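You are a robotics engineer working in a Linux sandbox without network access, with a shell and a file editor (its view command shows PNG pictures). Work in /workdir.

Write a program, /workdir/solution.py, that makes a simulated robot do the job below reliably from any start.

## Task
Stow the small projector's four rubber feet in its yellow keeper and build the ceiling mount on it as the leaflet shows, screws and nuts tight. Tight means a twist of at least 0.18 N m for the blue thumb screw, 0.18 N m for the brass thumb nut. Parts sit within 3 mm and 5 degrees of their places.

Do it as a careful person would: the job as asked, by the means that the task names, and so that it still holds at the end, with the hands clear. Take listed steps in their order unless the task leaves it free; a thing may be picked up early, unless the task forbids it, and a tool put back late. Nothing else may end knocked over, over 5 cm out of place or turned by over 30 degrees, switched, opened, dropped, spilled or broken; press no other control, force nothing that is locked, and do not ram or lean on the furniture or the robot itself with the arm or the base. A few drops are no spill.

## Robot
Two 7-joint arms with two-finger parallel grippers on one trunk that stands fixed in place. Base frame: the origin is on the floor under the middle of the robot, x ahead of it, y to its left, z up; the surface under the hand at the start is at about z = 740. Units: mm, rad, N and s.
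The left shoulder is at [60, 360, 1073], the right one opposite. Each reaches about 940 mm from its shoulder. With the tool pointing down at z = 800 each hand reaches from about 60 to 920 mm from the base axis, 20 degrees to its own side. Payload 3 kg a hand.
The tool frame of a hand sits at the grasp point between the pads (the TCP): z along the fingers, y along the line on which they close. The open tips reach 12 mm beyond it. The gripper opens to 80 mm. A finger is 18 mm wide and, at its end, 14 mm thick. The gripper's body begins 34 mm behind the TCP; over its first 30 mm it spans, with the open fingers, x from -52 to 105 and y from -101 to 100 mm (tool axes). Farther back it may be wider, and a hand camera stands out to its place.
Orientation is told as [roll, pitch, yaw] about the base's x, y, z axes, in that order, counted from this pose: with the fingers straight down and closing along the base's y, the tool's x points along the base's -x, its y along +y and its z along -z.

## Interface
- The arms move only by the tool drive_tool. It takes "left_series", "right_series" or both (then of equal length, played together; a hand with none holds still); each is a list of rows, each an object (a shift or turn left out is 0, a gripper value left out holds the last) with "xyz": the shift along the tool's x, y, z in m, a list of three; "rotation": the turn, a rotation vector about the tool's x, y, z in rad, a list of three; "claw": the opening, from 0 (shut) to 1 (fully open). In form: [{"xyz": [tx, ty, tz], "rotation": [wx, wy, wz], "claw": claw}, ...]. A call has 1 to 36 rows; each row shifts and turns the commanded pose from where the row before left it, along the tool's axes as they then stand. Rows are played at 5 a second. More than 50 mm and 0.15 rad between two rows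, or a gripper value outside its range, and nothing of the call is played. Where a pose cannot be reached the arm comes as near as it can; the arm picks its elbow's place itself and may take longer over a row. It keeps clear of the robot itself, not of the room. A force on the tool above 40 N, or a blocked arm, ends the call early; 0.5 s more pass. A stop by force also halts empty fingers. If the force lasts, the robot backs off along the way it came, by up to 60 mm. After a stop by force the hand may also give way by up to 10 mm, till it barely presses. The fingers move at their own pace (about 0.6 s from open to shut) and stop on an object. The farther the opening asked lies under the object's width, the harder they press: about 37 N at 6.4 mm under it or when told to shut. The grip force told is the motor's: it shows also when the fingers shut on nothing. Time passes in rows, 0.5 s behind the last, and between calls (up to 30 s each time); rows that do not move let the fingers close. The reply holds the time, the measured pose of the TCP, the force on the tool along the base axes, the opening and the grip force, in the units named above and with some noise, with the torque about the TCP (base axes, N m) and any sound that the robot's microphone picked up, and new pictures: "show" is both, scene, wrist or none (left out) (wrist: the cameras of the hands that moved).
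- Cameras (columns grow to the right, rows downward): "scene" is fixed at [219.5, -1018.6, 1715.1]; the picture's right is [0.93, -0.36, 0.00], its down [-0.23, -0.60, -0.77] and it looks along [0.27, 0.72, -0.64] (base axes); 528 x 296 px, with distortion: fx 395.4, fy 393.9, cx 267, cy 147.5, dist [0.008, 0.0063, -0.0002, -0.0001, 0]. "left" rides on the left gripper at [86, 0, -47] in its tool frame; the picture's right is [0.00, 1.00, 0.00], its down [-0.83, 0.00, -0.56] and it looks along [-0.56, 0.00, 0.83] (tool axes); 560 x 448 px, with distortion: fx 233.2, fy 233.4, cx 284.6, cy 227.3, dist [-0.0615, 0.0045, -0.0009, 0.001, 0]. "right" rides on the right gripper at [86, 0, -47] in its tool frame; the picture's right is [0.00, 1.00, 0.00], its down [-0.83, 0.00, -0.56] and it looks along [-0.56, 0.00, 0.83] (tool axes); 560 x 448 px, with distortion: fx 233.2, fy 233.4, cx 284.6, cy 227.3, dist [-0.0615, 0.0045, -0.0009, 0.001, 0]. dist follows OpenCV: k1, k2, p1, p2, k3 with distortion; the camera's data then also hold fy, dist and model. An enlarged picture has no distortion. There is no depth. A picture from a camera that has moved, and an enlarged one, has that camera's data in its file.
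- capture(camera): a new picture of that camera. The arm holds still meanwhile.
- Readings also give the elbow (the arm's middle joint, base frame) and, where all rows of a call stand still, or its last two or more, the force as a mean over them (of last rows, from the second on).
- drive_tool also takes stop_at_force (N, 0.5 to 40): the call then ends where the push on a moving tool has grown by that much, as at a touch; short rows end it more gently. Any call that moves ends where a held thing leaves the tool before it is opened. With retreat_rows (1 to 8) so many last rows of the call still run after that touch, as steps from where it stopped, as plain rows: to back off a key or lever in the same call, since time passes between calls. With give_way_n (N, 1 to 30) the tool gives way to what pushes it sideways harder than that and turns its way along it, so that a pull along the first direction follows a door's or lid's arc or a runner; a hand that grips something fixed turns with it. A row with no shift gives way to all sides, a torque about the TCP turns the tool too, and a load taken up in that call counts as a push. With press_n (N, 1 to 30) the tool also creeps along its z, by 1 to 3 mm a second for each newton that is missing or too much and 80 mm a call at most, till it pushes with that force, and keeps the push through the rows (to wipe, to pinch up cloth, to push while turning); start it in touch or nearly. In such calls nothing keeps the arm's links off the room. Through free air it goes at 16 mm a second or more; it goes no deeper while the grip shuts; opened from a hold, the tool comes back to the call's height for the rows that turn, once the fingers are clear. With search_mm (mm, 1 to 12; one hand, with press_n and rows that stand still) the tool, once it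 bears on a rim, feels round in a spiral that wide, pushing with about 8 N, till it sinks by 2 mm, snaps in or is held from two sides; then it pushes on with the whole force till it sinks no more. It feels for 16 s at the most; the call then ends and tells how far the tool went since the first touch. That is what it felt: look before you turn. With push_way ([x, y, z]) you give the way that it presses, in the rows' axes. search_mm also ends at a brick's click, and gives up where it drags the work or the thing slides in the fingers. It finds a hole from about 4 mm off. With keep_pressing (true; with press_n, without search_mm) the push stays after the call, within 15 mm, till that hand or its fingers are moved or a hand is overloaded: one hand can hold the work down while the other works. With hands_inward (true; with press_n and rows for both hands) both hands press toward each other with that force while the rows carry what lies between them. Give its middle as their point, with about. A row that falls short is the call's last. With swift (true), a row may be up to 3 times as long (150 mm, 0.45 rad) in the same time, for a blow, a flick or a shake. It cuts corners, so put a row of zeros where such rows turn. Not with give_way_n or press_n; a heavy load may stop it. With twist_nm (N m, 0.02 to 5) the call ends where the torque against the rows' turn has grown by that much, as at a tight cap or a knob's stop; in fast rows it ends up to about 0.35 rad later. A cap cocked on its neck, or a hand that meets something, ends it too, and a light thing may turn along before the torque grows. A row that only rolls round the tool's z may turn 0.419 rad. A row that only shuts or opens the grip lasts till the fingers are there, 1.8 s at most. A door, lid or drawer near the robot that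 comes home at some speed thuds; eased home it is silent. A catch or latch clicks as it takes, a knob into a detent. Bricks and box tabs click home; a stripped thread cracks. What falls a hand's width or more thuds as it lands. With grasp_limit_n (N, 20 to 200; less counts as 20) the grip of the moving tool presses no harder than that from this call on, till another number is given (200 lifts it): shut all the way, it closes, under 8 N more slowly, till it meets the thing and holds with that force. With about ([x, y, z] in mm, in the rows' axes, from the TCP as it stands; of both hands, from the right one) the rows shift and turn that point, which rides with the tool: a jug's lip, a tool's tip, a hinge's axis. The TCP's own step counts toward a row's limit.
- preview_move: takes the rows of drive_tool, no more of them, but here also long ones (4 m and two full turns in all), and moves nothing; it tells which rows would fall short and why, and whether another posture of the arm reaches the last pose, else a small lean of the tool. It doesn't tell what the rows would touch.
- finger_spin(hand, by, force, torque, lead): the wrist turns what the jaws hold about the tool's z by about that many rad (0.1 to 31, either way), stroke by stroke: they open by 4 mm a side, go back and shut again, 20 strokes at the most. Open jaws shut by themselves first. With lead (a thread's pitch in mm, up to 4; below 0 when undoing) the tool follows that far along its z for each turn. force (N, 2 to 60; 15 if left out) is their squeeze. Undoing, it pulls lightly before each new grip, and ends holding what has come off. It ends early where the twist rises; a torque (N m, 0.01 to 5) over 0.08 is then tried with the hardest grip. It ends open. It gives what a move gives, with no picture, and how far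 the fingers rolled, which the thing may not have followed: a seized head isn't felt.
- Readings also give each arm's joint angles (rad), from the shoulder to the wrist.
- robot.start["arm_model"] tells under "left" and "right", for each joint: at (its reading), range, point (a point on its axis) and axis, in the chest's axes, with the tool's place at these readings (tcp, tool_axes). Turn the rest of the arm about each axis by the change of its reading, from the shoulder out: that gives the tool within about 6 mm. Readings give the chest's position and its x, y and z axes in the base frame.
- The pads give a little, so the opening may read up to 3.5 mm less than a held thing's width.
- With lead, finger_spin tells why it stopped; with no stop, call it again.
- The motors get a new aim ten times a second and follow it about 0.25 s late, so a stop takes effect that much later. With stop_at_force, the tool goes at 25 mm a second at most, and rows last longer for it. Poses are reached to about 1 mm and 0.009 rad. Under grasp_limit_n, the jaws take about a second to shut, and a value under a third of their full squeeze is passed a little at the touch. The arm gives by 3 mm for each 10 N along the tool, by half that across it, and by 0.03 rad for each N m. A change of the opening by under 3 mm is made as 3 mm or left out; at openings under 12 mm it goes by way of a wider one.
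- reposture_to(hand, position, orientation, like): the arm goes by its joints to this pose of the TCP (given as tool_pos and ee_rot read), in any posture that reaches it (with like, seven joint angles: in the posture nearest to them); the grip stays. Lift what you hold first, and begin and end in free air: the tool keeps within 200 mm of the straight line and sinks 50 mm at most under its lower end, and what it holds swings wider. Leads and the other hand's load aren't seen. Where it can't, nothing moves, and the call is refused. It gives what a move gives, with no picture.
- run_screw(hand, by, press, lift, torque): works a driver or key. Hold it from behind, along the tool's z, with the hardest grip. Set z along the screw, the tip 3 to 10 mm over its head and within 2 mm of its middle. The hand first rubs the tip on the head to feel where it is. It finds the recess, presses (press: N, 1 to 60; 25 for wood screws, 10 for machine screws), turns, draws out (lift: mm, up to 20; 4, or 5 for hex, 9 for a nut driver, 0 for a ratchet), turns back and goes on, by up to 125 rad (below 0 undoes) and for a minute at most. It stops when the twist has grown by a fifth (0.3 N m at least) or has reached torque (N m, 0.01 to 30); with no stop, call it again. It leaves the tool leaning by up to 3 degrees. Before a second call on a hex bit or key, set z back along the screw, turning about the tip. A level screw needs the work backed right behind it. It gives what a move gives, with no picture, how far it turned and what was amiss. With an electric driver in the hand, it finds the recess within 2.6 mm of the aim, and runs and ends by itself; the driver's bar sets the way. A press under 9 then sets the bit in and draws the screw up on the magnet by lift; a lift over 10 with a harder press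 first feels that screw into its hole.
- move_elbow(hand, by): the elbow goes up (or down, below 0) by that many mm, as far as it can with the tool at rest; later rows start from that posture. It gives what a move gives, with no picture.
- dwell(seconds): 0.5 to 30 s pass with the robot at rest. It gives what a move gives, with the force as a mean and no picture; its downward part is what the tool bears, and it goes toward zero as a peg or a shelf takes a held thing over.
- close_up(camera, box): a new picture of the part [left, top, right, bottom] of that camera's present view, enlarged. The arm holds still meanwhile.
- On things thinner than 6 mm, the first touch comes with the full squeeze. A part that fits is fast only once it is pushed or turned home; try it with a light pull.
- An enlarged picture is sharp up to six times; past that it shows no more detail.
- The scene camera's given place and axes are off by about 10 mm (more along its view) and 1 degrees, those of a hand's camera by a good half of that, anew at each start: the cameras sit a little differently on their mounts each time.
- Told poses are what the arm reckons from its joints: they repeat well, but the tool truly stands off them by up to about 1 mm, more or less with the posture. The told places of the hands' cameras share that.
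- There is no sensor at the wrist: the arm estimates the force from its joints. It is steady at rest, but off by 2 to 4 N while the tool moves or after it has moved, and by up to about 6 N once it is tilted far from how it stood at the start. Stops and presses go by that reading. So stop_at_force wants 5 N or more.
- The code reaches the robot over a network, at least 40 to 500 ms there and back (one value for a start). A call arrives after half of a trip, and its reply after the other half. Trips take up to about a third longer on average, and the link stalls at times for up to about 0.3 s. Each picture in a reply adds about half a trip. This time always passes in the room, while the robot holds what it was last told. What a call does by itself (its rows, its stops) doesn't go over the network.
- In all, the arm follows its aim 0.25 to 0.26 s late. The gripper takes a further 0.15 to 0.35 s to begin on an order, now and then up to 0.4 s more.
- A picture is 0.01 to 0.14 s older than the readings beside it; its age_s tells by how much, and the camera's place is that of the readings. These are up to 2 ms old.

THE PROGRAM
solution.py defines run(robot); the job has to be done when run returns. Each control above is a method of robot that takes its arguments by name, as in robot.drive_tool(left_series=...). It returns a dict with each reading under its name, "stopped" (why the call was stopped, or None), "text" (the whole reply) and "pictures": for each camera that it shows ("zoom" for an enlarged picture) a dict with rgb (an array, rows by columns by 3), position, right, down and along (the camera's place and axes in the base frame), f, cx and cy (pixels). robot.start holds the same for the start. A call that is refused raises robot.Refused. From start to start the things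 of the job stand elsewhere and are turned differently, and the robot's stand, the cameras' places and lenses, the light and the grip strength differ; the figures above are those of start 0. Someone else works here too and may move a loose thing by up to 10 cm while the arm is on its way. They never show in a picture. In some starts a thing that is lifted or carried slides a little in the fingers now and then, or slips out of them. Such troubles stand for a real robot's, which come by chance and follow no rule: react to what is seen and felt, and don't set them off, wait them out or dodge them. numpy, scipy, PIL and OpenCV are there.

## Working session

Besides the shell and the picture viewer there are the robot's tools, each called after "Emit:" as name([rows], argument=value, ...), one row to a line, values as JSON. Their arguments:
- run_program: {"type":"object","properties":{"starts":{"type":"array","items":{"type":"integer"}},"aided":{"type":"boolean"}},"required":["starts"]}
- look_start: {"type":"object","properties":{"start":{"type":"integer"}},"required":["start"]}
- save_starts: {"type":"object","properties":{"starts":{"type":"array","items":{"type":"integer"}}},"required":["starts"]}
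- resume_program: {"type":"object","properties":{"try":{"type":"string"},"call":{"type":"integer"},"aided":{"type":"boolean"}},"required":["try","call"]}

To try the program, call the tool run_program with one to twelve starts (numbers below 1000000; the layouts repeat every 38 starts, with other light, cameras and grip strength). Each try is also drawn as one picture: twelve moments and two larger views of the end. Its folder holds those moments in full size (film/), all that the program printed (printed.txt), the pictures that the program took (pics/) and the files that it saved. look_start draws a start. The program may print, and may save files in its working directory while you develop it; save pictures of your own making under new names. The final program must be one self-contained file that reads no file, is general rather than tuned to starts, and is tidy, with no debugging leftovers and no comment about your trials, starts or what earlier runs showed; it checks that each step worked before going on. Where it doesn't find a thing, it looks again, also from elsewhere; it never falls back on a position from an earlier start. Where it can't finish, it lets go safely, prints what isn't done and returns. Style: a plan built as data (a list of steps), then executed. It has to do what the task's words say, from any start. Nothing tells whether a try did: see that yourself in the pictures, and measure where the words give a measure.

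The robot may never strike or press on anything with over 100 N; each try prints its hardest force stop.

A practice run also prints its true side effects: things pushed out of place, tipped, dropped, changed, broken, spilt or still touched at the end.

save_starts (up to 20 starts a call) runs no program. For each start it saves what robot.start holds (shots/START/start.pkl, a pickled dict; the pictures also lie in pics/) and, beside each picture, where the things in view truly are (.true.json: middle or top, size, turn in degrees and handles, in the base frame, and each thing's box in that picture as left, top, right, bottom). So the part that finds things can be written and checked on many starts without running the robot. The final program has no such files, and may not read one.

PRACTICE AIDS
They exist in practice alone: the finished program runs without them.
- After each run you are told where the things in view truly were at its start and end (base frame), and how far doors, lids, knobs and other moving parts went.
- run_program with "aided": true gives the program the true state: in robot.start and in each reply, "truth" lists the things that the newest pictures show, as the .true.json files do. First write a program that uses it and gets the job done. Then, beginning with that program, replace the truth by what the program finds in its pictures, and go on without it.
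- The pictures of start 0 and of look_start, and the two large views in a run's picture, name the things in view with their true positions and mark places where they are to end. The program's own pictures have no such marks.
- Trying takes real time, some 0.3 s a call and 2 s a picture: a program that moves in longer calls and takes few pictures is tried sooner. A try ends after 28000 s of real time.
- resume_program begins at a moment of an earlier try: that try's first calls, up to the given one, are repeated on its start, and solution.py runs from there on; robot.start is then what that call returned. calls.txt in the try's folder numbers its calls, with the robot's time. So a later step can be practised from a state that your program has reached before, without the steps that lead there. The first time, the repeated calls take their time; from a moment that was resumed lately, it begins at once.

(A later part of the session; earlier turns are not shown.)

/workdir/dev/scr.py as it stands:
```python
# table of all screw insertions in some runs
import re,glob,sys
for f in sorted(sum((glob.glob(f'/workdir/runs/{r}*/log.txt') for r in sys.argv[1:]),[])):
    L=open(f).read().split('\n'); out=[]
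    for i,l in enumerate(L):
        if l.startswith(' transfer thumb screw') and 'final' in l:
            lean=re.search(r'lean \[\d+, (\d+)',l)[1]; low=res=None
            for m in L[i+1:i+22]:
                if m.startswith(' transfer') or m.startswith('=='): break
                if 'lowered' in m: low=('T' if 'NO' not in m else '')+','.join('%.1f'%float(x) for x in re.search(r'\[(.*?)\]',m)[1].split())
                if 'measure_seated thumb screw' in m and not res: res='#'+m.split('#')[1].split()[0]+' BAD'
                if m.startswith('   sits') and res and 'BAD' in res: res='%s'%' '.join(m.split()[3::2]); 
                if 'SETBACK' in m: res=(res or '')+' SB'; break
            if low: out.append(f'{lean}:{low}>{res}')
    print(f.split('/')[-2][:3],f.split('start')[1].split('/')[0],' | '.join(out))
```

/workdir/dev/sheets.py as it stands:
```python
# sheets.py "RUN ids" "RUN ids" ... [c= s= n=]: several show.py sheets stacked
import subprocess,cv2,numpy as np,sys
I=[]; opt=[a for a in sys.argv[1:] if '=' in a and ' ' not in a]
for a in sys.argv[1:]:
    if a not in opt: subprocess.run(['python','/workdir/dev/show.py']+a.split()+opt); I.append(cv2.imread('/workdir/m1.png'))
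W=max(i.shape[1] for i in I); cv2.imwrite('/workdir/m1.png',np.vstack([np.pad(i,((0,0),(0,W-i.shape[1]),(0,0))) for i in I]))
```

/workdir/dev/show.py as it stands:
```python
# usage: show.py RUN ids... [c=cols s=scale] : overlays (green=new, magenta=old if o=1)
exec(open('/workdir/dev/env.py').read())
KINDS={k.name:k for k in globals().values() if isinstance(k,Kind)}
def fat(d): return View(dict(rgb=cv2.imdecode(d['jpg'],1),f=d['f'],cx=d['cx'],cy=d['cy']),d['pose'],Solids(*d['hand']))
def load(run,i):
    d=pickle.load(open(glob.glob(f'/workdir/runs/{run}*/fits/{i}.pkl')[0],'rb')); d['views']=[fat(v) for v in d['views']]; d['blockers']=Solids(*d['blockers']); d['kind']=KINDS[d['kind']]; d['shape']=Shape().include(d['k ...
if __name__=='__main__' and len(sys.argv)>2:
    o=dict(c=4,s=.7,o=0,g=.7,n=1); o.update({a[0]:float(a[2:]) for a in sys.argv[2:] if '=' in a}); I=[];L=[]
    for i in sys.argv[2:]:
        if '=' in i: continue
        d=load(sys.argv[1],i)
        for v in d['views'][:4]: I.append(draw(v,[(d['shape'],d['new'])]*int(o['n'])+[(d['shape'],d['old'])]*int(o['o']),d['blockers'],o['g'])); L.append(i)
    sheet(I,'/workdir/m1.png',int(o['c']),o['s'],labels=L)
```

Emit:
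run_program(starts=[27,25,33,23,0,1,2,3,4,6,8,10])

```text
start 27: the program ran to its end; ended at 849 s after 618 calls; force stops 0; side effects: none; picture: runs/042_start27/film.png
truly, at the start (base frame, mm): small projector middle [687.0, 69.0, 787.0], turned -2.0 degrees; rubber foot middle [585.0, 10.0, 838.0], turned -2.0 degrees; rubber foot middle [589.0, 154.0, 838.0], turned -2.0 degrees; rubber foot middle [785.0, 5.0, 838.0], turned -2.0 degrees; rubber foot middle [789.0, 149.0, 838.0], turned -2.0 degrees; white spacer middle [482.0, 46.0, 749.0], turned 80.0 degrees; white spacer middle [516.0, -80.0, 749.0], turned 41.0 degrees; white spacer middle [525.0, 100.0, 749.0], turned -94.0 degrees; white spacer middle [636.0, -206.0, 757.0], turned 179.0 degrees; mount arm middle [666.0, 428.0, 752.0], turned -114.0 degrees; mount arm middle [545.0, 289.0, 764.0], turned -109.0 degrees; mount disc middle [819.0, -198.0, 764.0], turned -86.0 degrees; drop post middle [862.0, 200.0, 784.0], turned -89.0 degrees; red locking pin middle [603.0, -234.0, 764.0], turned -90.0 degrees; blue thumb screw middle [860.0, 94.0, 753.0], turned -120.0 degrees; blue thumb screw middle [624.0, -113.0, 761.0], turned -14.0 degrees
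truly, at the end (base frame, mm): small projector middle [633.0, 68.0, 787.0], turned 3.0 degrees; rubber foot middle [655.0, -3.0, 831.0], turned 33.0 degrees; rubber foot middle [582.0, -6.0, 831.0], turned 18.0 degrees; rubber foot middle [690.0, 0.0, 831.0], turned 48.0 degrees; rubber foot middle [619.0, -4.0, 831.0], turned 4.0 degrees; white spacer middle [482.0, 46.0, 749.0], turned 80.0 degrees; white spacer middle [516.0, -80.0, 749.0], turned 41.0 degrees; white spacer middle [440.0, -285.0, 749.0], turned 141.0 degrees; white spacer middle [636.0, -206.0, 757.0], turned 179.0 degrees; mount arm middle [666.0, 428.0, 752.0], turned -114.0 degrees; mount arm middle [545.0, 289.0, 764.0], turned -109.0 degrees; mount disc middle [819.0, -198.0, 764.0], turned -86.0 degrees; drop post middle [863.0, 204.0, 784.0], turned -87.0 degrees; red locking pin middle [603.0, -234.0, 764.0], turned -90.0 degrees; blue thumb screw middle [860.0, 94.0, 753.0], turned -120.0 degrees; blue thumb screw middle [624.0, -113.0, 761.0], turned -14.0 degrees
ENOUGH at 10 t 849 cpu 167 | pull | pull | 10:thumb screw or something else was in way of fingers | 10:thumb screw or something else was in way of fingers | 10:thumb screw or something else was in way of fingers | 10:thumb screw or something else was in way of fingers | 10:thumb screw or something else was in way of fingers | 10:thumb screw or something else was in way of fingers (8 events)

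start 25: the program did not end by itself; ended at 117 s after 119 calls; force stops 0; side effects: none; picture: runs/042_start25/film.png
truly, at the start (base frame, mm): small projector middle [662.0, 17.0, 787.0], turned -6.0 degrees; rubber foot middle [556.0, -34.0, 838.0], turned -6.0 degrees; rubber foot middle [571.0, 109.0, 838.0], turned -6.0 degrees; rubber foot middle [755.0, -54.0, 838.0], turned -6.0 degrees; rubber foot middle [770.0, 89.0, 838.0], turned -6.0 degrees; white spacer middle [865.0, 36.0, 749.0], turned -104.0 degrees; white spacer middle [491.0, -245.0, 749.0], turned -73.0 degrees; white spacer middle [859.0, -327.0, 749.0], turned 62.0 degrees; white spacer middle [461.0, -298.0, 749.0], turned 127.0 degrees; mount arm middle [551.0, 397.0, 752.0], turned 50.0 degrees; mount arm middle [635.0, 220.0, 764.0], turned -83.0 degrees; mount disc middle [825.0, -217.0, 764.0], turned -89.0 degrees; drop post middle [937.0, 341.0, 784.0], turned -90.0 degrees; red locking pin middle [614.0, -281.0, 764.0], turned -93.0 degrees; blue thumb screw middle [699.0, -381.0, 753.0], turned -109.0 degrees; blue thumb screw middle [837.0, -23.0, 753.0], turned 71.0 degrees
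truly, at the end (base frame, mm): small projector middle [662.0, 17.0, 787.0], turned -6.0 degrees; rubber foot middle [556.0, -34.0, 838.0], turned -6.0 degrees; rubber foot middle [571.0, 109.0, 838.0], turned -6.0 degrees; rubber foot middle [755.0, -54.0, 838.0], turned -6.0 degrees; rubber foot middle [770.0, 89.0, 838.0], turned -6.0 degrees; white spacer middle [491.0, -245.0, 749.0], turned -73.0 degrees; white spacer middle [859.0, -327.0, 749.0], turned 62.0 degrees; white spacer middle [461.0, -298.0, 749.0], turned 127.0 degrees; mount arm middle [551.0, 397.0, 752.0], turned 50.0 degrees; mount arm middle [635.0, 220.0, 764.0], turned -83.0 degrees; mount disc middle [825.0, -217.0, 764.0], turned -89.0 degrees; drop post middle [937.0, 341.0, 784.0], turned -90.0 degrees; red locking pin middle [614.0, -281.0, 764.0], turned -93.0 degrees; blue thumb screw middle [699.0, -381.0, 753.0], turned -109.0 degrees; blue thumb screw middle [837.0, -23.0, 753.0], turned 71.0 degrees; blue thumb screw middle [519.0, -227.0, 753.0], turned 29.0 degrees

start 33: the program ran to its end; ended at 1273 s after 856 calls; force stops 1, the hardest at 47 N; side effects: none; picture: runs/042_start33/film.png
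truly, at the start (base frame, mm): small projector middle [639.0, -20.0, 787.0], turned -90.0 degrees; rubber foot middle [578.0, 80.0, 838.0], turned -90.0 degrees; rubber foot middle [722.0, 80.0, 838.0], turned -90.0 degrees; rubber foot middle [578.0, -120.0, 838.0], turned -90.0 degrees; rubber foot middle [722.0, -120.0, 838.0], turned -90.0 degrees; white spacer middle [730.0, -239.0, 749.0], turned 148.0 degrees; white spacer middle [677.0, -308.0, 749.0], turned 94.0 degrees; white spacer middle [689.0, -391.0, 749.0], turned -35.0 degrees; white spacer middle [422.0, -34.0, 749.0], turned 128.0 degrees; mount arm middle [468.0, 318.0, 758.0], turned -65.0 degrees; mount arm middle [478.0, 185.0, 764.0], turned -102.0 degrees; mount disc middle [832.0, -348.0, 764.0], turned -92.0 degrees; drop post middle [832.0, 335.0, 784.0], turned 89.0 degrees; red locking pin middle [551.0, -337.0, 764.0], turned -90.0 degrees; blue thumb screw middle [670.0, -183.0, 753.0], turned 148.0 degrees; blue thumb screw middle [476.0, -92.0, 753.0], turned 83.0 degrees
truly, at the end (base frame, mm): small projector middle [625.0, -9.0, 787.0], turned -88.0 degrees; rubber foot middle [552.0, 43.0, 831.0], turned -58.0 degrees; rubber foot middle [556.0, -66.0, 831.0], turned -148.0 degrees; rubber foot middle [555.0, -29.0, 831.0], turned -118.0 degrees; rubber foot middle [553.0, 7.0, 831.0], turned -103.0 degrees; white spacer middle [440.0, 60.0, 749.0], turned 120.0 degrees; white spacer middle [568.0, -111.0, 838.0], turned -131.0 degrees; white spacer middle [712.0, -105.0, 838.0], turned -44.0 degrees; white spacer middle [422.0, -34.0, 749.0], turned 128.0 degrees; mount arm middle [468.0, 318.0, 758.0], turned -65.0 degrees; mount arm middle [639.0, -86.0, 846.0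], turned -88.0 degrees; mount disc middle [832.0, -348.0, 764.0], turned -92.0 degrees; drop post middle [832.0, 280.0, 769.0], turned 98.0 degrees; red locking pin middle [551.0, -337.0, 764.0], turned -90.0 degrees; blue thumb screw middle [568.0, -111.0, 849.0], turned -65.0 degrees; blue thumb screw middle [476.0, -92.0, 753.0], turned 83.0 degrees
X B C! B! C B C! B C B C!
ENOUGH at 15 t 1273 cpu 144 | 7:rubber foot does not go home | 9:rubber foot does not go home | pull | 10:thumb screw is not seen where it should be (4 events)

start 23: the simulator could not run this start; take another

start 0: the simulator could not run this start; take another

start 1: the simulator could not run this start; take another

start 2: the program ran to its end; ended at 908 s after 695 calls; force stops 0; side effects: none; picture: runs/042_start2/film.png
truly, at the start (base frame, mm): small projector middle [668.0, 21.0, 787.0], turned -94.0 degrees; rubber foot middle [614.0, 125.0, 838.0], turned -94.0 degrees; rubber foot middle [758.0, 114.0, 838.0], turned -94.0 degrees; rubber foot middle [600.0, -75.0, 838.0], turned -94.0 degrees; rubber foot middle [744.0, -85.0, 838.0], turned -94.0 degrees; white spacer middle [441.0, -194.0, 749.0], turned -45.0 degrees; white spacer middle [591.0, -364.0, 749.0], turned 92.0 degrees; white spacer middle [506.0, 104.0, 749.0], turned -54.0 degrees; white spacer middle [724.0, -348.0, 749.0], turned 104.0 degrees; mount arm middle [550.0, 343.0, 754.0], turned -59.0 degrees; mount arm middle [577.0, 237.0, 764.0], turned -79.0 degrees; mount disc middle [777.0, -229.0, 764.0], turned -89.0 degrees; drop post middle [896.0, 359.0, 784.0], turned -69.0 degrees; red locking pin middle [551.0, -287.0, 764.0], turned -90.0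 degrees; blue thumb screw middle [493.0, -139.0, 753.0], turned 71.0 degrees; blue thumb screw middle [456.0, -40.0, 753.0], turned -130.0 degrees
truly, at the end (base frame, mm): small projector middle [666.0, 21.0, 787.0], turned -95.0 degrees; rubber foot middle [600.0, 81.0, 831.0], turned -66.0 degrees; rubber foot middle [596.0, 46.0, 831.0], turned -80.0 degrees; rubber foot middle [594.0, 10.0, 831.0], turned -140.0 degrees; rubber foot middle [590.0, -26.0, 831.0], turned -125.0 degrees; white spacer middle [441.0, -194.0, 749.0], turned -45.0 degrees; white spacer middle [596.0, -73.0, 838.0], turned 129.0 degrees; white spacer middle [506.0, 104.0, 749.0], turned -54.0 degrees; white spacer middle [740.0, -86.0, 838.0], turned 133.0 degrees; mount arm middle [550.0, 343.0, 754.0], turned -59.0 degrees; mount arm middle [671.0, -58.0, 846.0], turned -95.0 degrees; mount disc middle [777.0, -229.0, 764.0], turned -89.0 degrees; drop post middle [896.0, 359.0, 784.0], turned -69.0 degrees; red locking pin middle [551.0, -287.0, 764.0], turned -90.0 degrees; blue thumb screw middle [493.0, -139.0, 753.0], turned 71.0 degrees; blue thumb screw middle [456.0, -40.0, 753.0], turned -130.0 degrees
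X B C! B! C B C! B!o
ENOUGH at 15 t 908 cpu 111 | 7:rubber foot does not go home | 7:rubber foot does not go home | 9:rubber foot does not go home (3 events)

start 3: the program ran to its end; ended at 1167 s after 714 calls; force stops 0; side effects: none; picture: runs/042_start3/film.png
truly, at the start (base frame, mm): small projector middle [603.0, 91.0, 787.0], turned -94.0 degrees; rubber foot middle [549.0, 195.0, 838.0], turned -94.0 degrees; rubber foot middle [693.0, 185.0, 838.0], turned -94.0 degrees; rubber foot middle [535.0, -4.0, 838.0], turned -94.0 degrees; rubber foot middle [678.0, -15.0, 838.0], turned -94.0 degrees; white spacer middle [804.0, -55.0, 749.0], turned 74.0 degrees; white spacer middle [784.0, 87.0, 749.0], turned -13.0 degrees; white spacer middle [497.0, -326.0, 749.0], turned 82.0 degrees; white spacer middle [336.0, -178.0, 749.0], turned -87.0 degrees; mount arm middle [643.0, 454.0, 754.0], turned 62.0 degrees; mount arm middle [606.0, 322.0, 764.0], turned -94.0 degrees; mount disc middle [770.0, -170.0, 764.0], turned -90.0 degrees; drop post middle [845.0, 375.0, 784.0], turned 178.0 degrees; red locking pin middle [551.0, -237.0, 764.0], turned -90.0 degrees; blue thumb screw middle [523.0, -339.0, 753.0], turned 52.0 degrees; blue thumb screw middle [793.0, 36.0, 753.0], turned 84.0 degrees
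truly, at the end (base frame, mm): small projector middle [602.0, 90.0, 787.0], turned -95.0 degrees; rubber foot middle [532.0, 114.0, 831.0], turned -80.0 degrees; rubber foot middle [535.0, 150.0, 831.0], turned -80.0 degrees; rubber foot middle [529.0, 79.0, 831.0], turned -66.0 degrees; rubber foot middle [525.0, 42.0, 831.0], turned -65.0 degrees; white spacer middle [804.0, -55.0, 749.0], turned 74.0 degrees; white spacer middle [784.0, 87.0, 749.0], turned -13.0 degrees; white spacer middle [676.0, -17.0, 838.0], turned 174.0 degrees; white spacer middle [533.0, -4.0, 838.0], turned -71.0 degrees; mount arm middle [643.0, 454.0, 754.0], turned 62.0 degrees; mount arm middle [606.0, 11.0, 846.0], turned -95.0 degrees; mount disc middle [770.0, -170.0, 764.0], turned -90.0 degrees; drop post middle [845.0, 375.0, 784.0], turned 178.0 degrees; red locking pin middle [554.0, -237.0, 764.0], turned -91.0 degrees; blue thumb screw middle [532.0, -4.0, 849.0], turned 77.0 degrees; blue thumb screw middle [793.0, 36.0, 753.0], turned 84.0 degrees
X B C! B! C B C! B!
ENOUGH at 15 t 1167 cpu 96 | 14:thumb screw is not seen where it should be | 15:thumb screw could not be lifted (2 events)

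start 4: the simulator could not run this start; take another

start 6: the simulator could not run this start; take another

start 8: the program did not end by itself; ended at 142 s after 119 calls; force stops 0; side effects: none; picture: runs/042_start8/film.png
truly, at the start (base frame, mm): small projector middle [639.0, 80.0, 787.0], turned -90.0 degrees; rubber foot middle [578.0, 180.0, 838.0], turned -90.0 degrees; rubber foot middle [722.0, 180.0, 838.0], turned -90.0 degrees; rubber foot middle [578.0, -20.0, 838.0], turned -90.0 degrees; rubber foot middle [722.0, -20.0, 838.0], turned -90.0 degrees; white spacer middle [828.0, 107.0, 749.0], turned -47.0 degrees; white spacer middle [380.0, -158.0, 749.0], turned 52.0 degrees; white spacer middle [408.0, -213.0, 749.0], turned 175.0 degrees; white spacer middle [808.0, -313.0, 749.0], turned 117.0 degrees; mount arm middle [522.0, 379.0, 757.0], turned -137.0 degrees; mount arm middle [415.0, 56.0, 752.0], turned -173.0 degrees; mount disc middle [768.0, -210.0, 764.0], turned -89.0 degrees; drop post middle [775.0, 346.0, 784.0], turned 73.0 degrees; red locking pin middle [551.0, -237.0, 764.0], turned -90.0 degrees; blue thumb screw middle [545.0, -96.0, 761.0], turned 167.0 degrees; blue thumb screw middle [456.0, -271.0, 753.0], turned -151.0 degrees
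truly, at the end (base frame, mm): small projector middle [639.0, 80.0, 787.0], turned -90.0 degrees; rubber foot middle [578.0, 180.0, 838.0], turned -90.0 degrees; rubber foot middle [722.0, 180.0, 838.0], turned -90.0 degrees; rubber foot middle [578.0, -20.0, 838.0], turned -90.0 degrees; rubber foot middle [722.0, -20.0, 838.0], turned -90.0 degrees; white spacer middle [828.0, 107.0, 749.0], turned -47.0 degrees; white spacer middle [380.0, -158.0, 749.0], turned 52.0 degrees; white spacer middle [408.0, -213.0, 749.0], turned 175.0 degrees; white spacer middle [808.0, -313.0, 749.0], turned 117.0 degrees; mount arm middle [522.0, 379.0, 757.0], turned -137.0 degrees; mount arm middle [415.0, 56.0, 752.0], turned -173.0 degrees; mount disc middle [768.0, -210.0, 764.0], turned -89.0 degrees; drop post middle [775.0, 346.0, 784.0], turned 73.0 degrees; red locking pin middle [551.0, -237.0, 764.0], turned -90.0 degrees; blue thumb screw middle [545.0, -96.0, 761.0], turned 167.0 degrees; blue thumb screw middle [456.0, -271.0, 753.0], turned -151.0 degrees

start 10: the program did not end by itself; ended at 133 s after 122 calls; force stops 0; side effects: none; picture: runs/042_start10/film.png
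truly, at the start (base frame, mm): small projector middle [545.0, 29.0, 787.0], turned -2.0 degrees; rubber foot middle [443.0, -29.0, 838.0], turned -2.0 degrees; rubber foot middle [448.0, 115.0, 838.0], turned -2.0 degrees; rubber foot middle [643.0, -35.0, 838.0], turned -2.0 degrees; rubber foot middle [648.0, 109.0, 838.0], turned -2.0 degrees; white spacer middle [734.0, 0.0, 749.0], turned 48.0 degrees; white spacer middle [452.0, -205.0, 749.0], turned -32.0 degrees; white spacer middle [770.0, 79.0, 749.0], turned -130.0 degrees; white spacer middle [629.0, -327.0, 757.0], turned -49.0 degrees; mount arm middle [542.0, 384.0, 760.0], turned 103.0 degrees; mount arm middle [555.0, 266.0, 764.0], turned -101.0 degrees; mount disc middle [820.0, -301.0, 764.0], turned 86.0 degrees; drop post middle [825.0, 350.0, 784.0], turned 18.0 degrees; red locking pin middle [551.0, -287.0, 764.0], turned -90.0 degrees; blue thumb screw middle [744.0, -113.0, 753.0], turned -101.0 degrees; blue thumb screw middle [514.0, -227.0, 761.0], turned 178.0 degrees
truly, at the end (base frame, mm): small projector middle [545.0, 29.0, 787.0], turned -2.0 degrees; rubber foot middle [443.0, -29.0, 838.0], turned -2.0 degrees; rubber foot middle [448.0, 115.0, 838.0], turned -2.0 degrees; rubber foot middle [643.0, -35.0, 838.0], turned -2.0 degrees; rubber foot middle [648.0, 109.0, 838.0], turned -2.0 degrees; white spacer middle [734.0, 0.0, 749.0], turned 48.0 degrees; white spacer middle [452.0, -205.0, 749.0], turned -32.0 degrees; white spacer middle [770.0, 79.0, 749.0], turned -130.0 degrees; white spacer middle [629.0, -327.0, 757.0], turned -49.0 degrees; mount arm middle [542.0, 384.0, 760.0], turned 103.0 degrees; mount arm middle [555.0, 266.0, 764.0], turned -101.0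 degrees; mount disc middle [820.0, -301.0, 764.0], turned 86.0 degrees; drop post middle [825.0, 350.0, 784.0], turned 18.0 degrees; red locking pin middle [551.0, -287.0, 764.0], turned -90.0 degrees; blue thumb screw middle [744.0, -113.0, 753.0], turned -101.0 degrees; blue thumb screw middle [514.0, -227.0, 761.0], turned 178.0 degrees
```

```bash
cd /workdir; free -m | head -2; dmesg 2>/dev/null | tail -5; tail -3 runs/042_start25/printed.txt | cut -c1-300; tail -2 runs/042_start25/log.txt | cut -c1-200; grep -h "^X" runs/042_start{33,2,3}/log.txt | cut -c1-140; grep -h pushed runs/042_*/log.txt | cut -c1-150
```

```text
               total        used        free      shared  buff/cache   available
Mem:            3984         321        3712          13         149        3663
  find#3 mount arm x2 60v 3s 0.78(635,219,764 0°) 0.77(551,396,751 19°)
  find#4 drop post x1 60v 3s 0.79(938,340,782 0°)
X 1 B 45 ok tilt 0.5 out 3.5 arm 0.9
X 2 C 45 the thumb screw could not be lifted tilt 0.5 out 3.7 arm -1.0
X 3 B 45 the thumb screw could not be lifted tilt 0.5 out 4.0 arm -1.0
X 4 C 45 ok tilt 0.5 out 3.3 arm 0.0
X 5 B 45 ok tilt 0.5 out 3.4 arm 0.8
X 6 C 45 the thumb screw could not be lifted tilt 0.4 out 4.0 arm -1.0
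X 7 B 45 ok tilt 0.6 out 3.3 arm 0.3
X 8 C 45 ok tilt 0.5 out 3.4 arm 0.9
X 9 B 45 ok tilt 0.5 out 3.2 arm 0.6
X 10 C 45 the thumb screw could not be lifted tilt 0.2 out 3.6 arm -1.0
X B C! B! C B C! B C B C!
X 1 B 45 ok tilt 0.4 out 3.4 arm 0.2
X 2 C 45 the thumb screw could not be lifted tilt 0.3 out 3.6 arm -1.0
X 3 B 45 the thumb screw could not be lifted tilt 0.4 out 3.8 arm -1.0
X 4 C 45 ok tilt 0.3 out 3.3 arm 0.1
X 5 B 45 ok tilt 0.3 out 3.3 arm 0.2
X 6 C 45 the thumb screw could not be lifted tilt 0.6 out 3.5 arm -1.0
X 7 B 45 the thumb screw could not be lifted tilt 0.5 out 4.8 arm -1.0
X B C! B! C B C! B!o
X 1 B 45 ok tilt 0.7 out 3.5 arm 0.5
X 2 C 45 the thumb screw could not be lifted tilt 0.6 out 3.8 arm -1.0
X 3 B 45 the thumb screw could not be lifted tilt 0.6 out 3.6 arm -1.0
X 4 C 45 ok tilt 0.9 out 3.5 arm 0.9
X 5 B 45 ok tilt 0.5 out 3.1 arm 0.9
X 6 C 45 the thumb screw could not be lifted tilt 0.7 out 3.4 arm -1.0
X 7 B 45 the thumb screw could not be lifted tilt 0.7 out 3.2 arm -1.0
X B C! B! C B C! B!
   pushed left dz 0.82 xy [ 0.73 -0.25] z 851.0 [-6.3  1.9 21. ] [ 0.37  0.5   0.12  1.98 -0.09  0.67 -0.33]
   pushed left dz 0.43 xy [ 0.39 -0.45] z 850.9 [-3.9  2.3 21.5] [ 0.44  0.54  0.1   1.92 -0.09  0.7  -0.28]
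   pushed right dz -0.40 xy [ 0.7 -0.1] z 850.6 [-3.8 -3.1 14.8] [ 0.52  0.6   0.09  1.81 -0.08  0.75 -0.05]
   pushed right dz 0.23 xy [-0.09 -0.61] z 850.8 [-5.5 -3.1 15.9] [ 0.37  0.61  0.26  1.82 -0.22  0.74 -1.62]
   pushed right dz -0.59 xy [-0.01  0.18] z 850.5 [-5.5 -4.5 17. ] [ 0.62  0.59 -0.02  1.82  0.02  0.72  1.37]
   pushed right dz -0.01 xy [0.76 0.67] z 850.6 [-3.  -0.2 13.2] [ 0.45  0.55  0.11  1.91 -0.1   0.7  -0.1 ]
   pushed right dz 0.10 xy [0.53 0.69] z 850.6 [-5.3 -4.5 16.9] [ 0.34  0.55  0.23  1.92 -0.19  0.69 -1.67]
   pushed left dz 0.47 xy [ 0.99 -0.09] z 850.6 [-5.1  3.9 19.7] [ 0.43  0.58  0.13  1.85 -0.1   0.74 -0.18]
   pushed left dz 0.60 xy [ 0.9  -0.43] z 850.7 [-6.1  4.1 18.1] [ 0.44  0.66  0.1   1.7  -0.09  0.81 -0.2 ]
   pushed left dz 0.45 xy [0.49 0.07] z 850.6 [-5.   4.2 17.1] [ 0.44  0.74  0.07  1.55 -0.06  0.86 -0.26]
   pushed left dz 0.67 xy [ 1.08 -0.3 ] z 850.8 [-4.5  3.9 17.7] [ 0.42  0.86  0.08  1.34 -0.07  0.98 -0.28]
   pushed left dz 0.16 xy [ 1.   -0.93] z 850.9 [-7.4  4.4 22.8] [ 0.31  0.3   0.1   2.32 -0.11  0.53 -0.37]
   pushed left dz -0.04 xy [ 1.26 -1.06] z 851.0 [-5.8  4.1 19.7] [ 0.36  0.33  0.12  2.27 -0.12  0.56 -0.29]
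   pushed left dz -0.39 xy [ 0.6 -0.6] z 850.9 [-6.4  2.5 17.2] [ 0.4   0.37  0.14  2.21 -0.14  0.59 -0.22]
   pushed left dz -0.29 xy [ 0.52 -0.95] z 850.8 [-5.6  5.6 18. ] [ 0.46  0.41  0.13  2.14 -0.13  0.62 -0.17]
   pushed left dz -0.06 xy [ 0.6  -0.96] z 850.6 [-4.1  1.3 17.9] [ 0.45  0.49  0.12  2.   -0.07  0.67 -0.17]
   pushed right dz 0.03 xy [0.35 0.54] z 850.9 [-4.5 -4.3 16.5] [ 0.49  0.53  0.13  1.94 -0.09  0.68 -0.12]
   pushed right dz -0.02 xy [1.32 0.74] z 850.9 [-5.3  0.4 15.6] [ 0.41  0.49  0.15  2.   -0.13  0.68 -0.13]
   pushed right dz 0.36 xy [0.38 0.13] z 850.6 [-5.1 -2.2 19.2] [ 0.32  0.49  0.25  2.03 -0.2   0.64 -1.66]
   pushed left dz 1.09 xy [-0.43 -1.26] z 851.3 [-0.5 -0.4  3. ] [ 0.47  0.66  0.27  1.73 -0.27  0.78 -1.47]
   pushed left dz 0.50 xy [ 1.2  -0.46] z 850.7 [-5.   4.3 19.4] [ 0.59  0.65  0.13  1.73 -0.12  0.77 -0.01]
```

```bash
cd /workdir; ls; wc -l src/*; ls bak | tail -5
```

```text
bak
ck
dev
m1.png
m2.png
m3.png
pics
runs
shots
solution.py
src
start0
   326 src/a_geometry.py
   271 src/b_models.py
   251 src/c_vision.py
    98 src/d_arm.py
   174 src/e_hand.py
   129 src/f_scene.py
   228 src/g_search.py
   414 src/h_planner.py
    48 src/i_plan.py
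   276 src/j_scout.py
   354 src/k_work.py
    11 src/l_run.py
  2580 total
c6b
c7a
c8a
c8b
c9a
```

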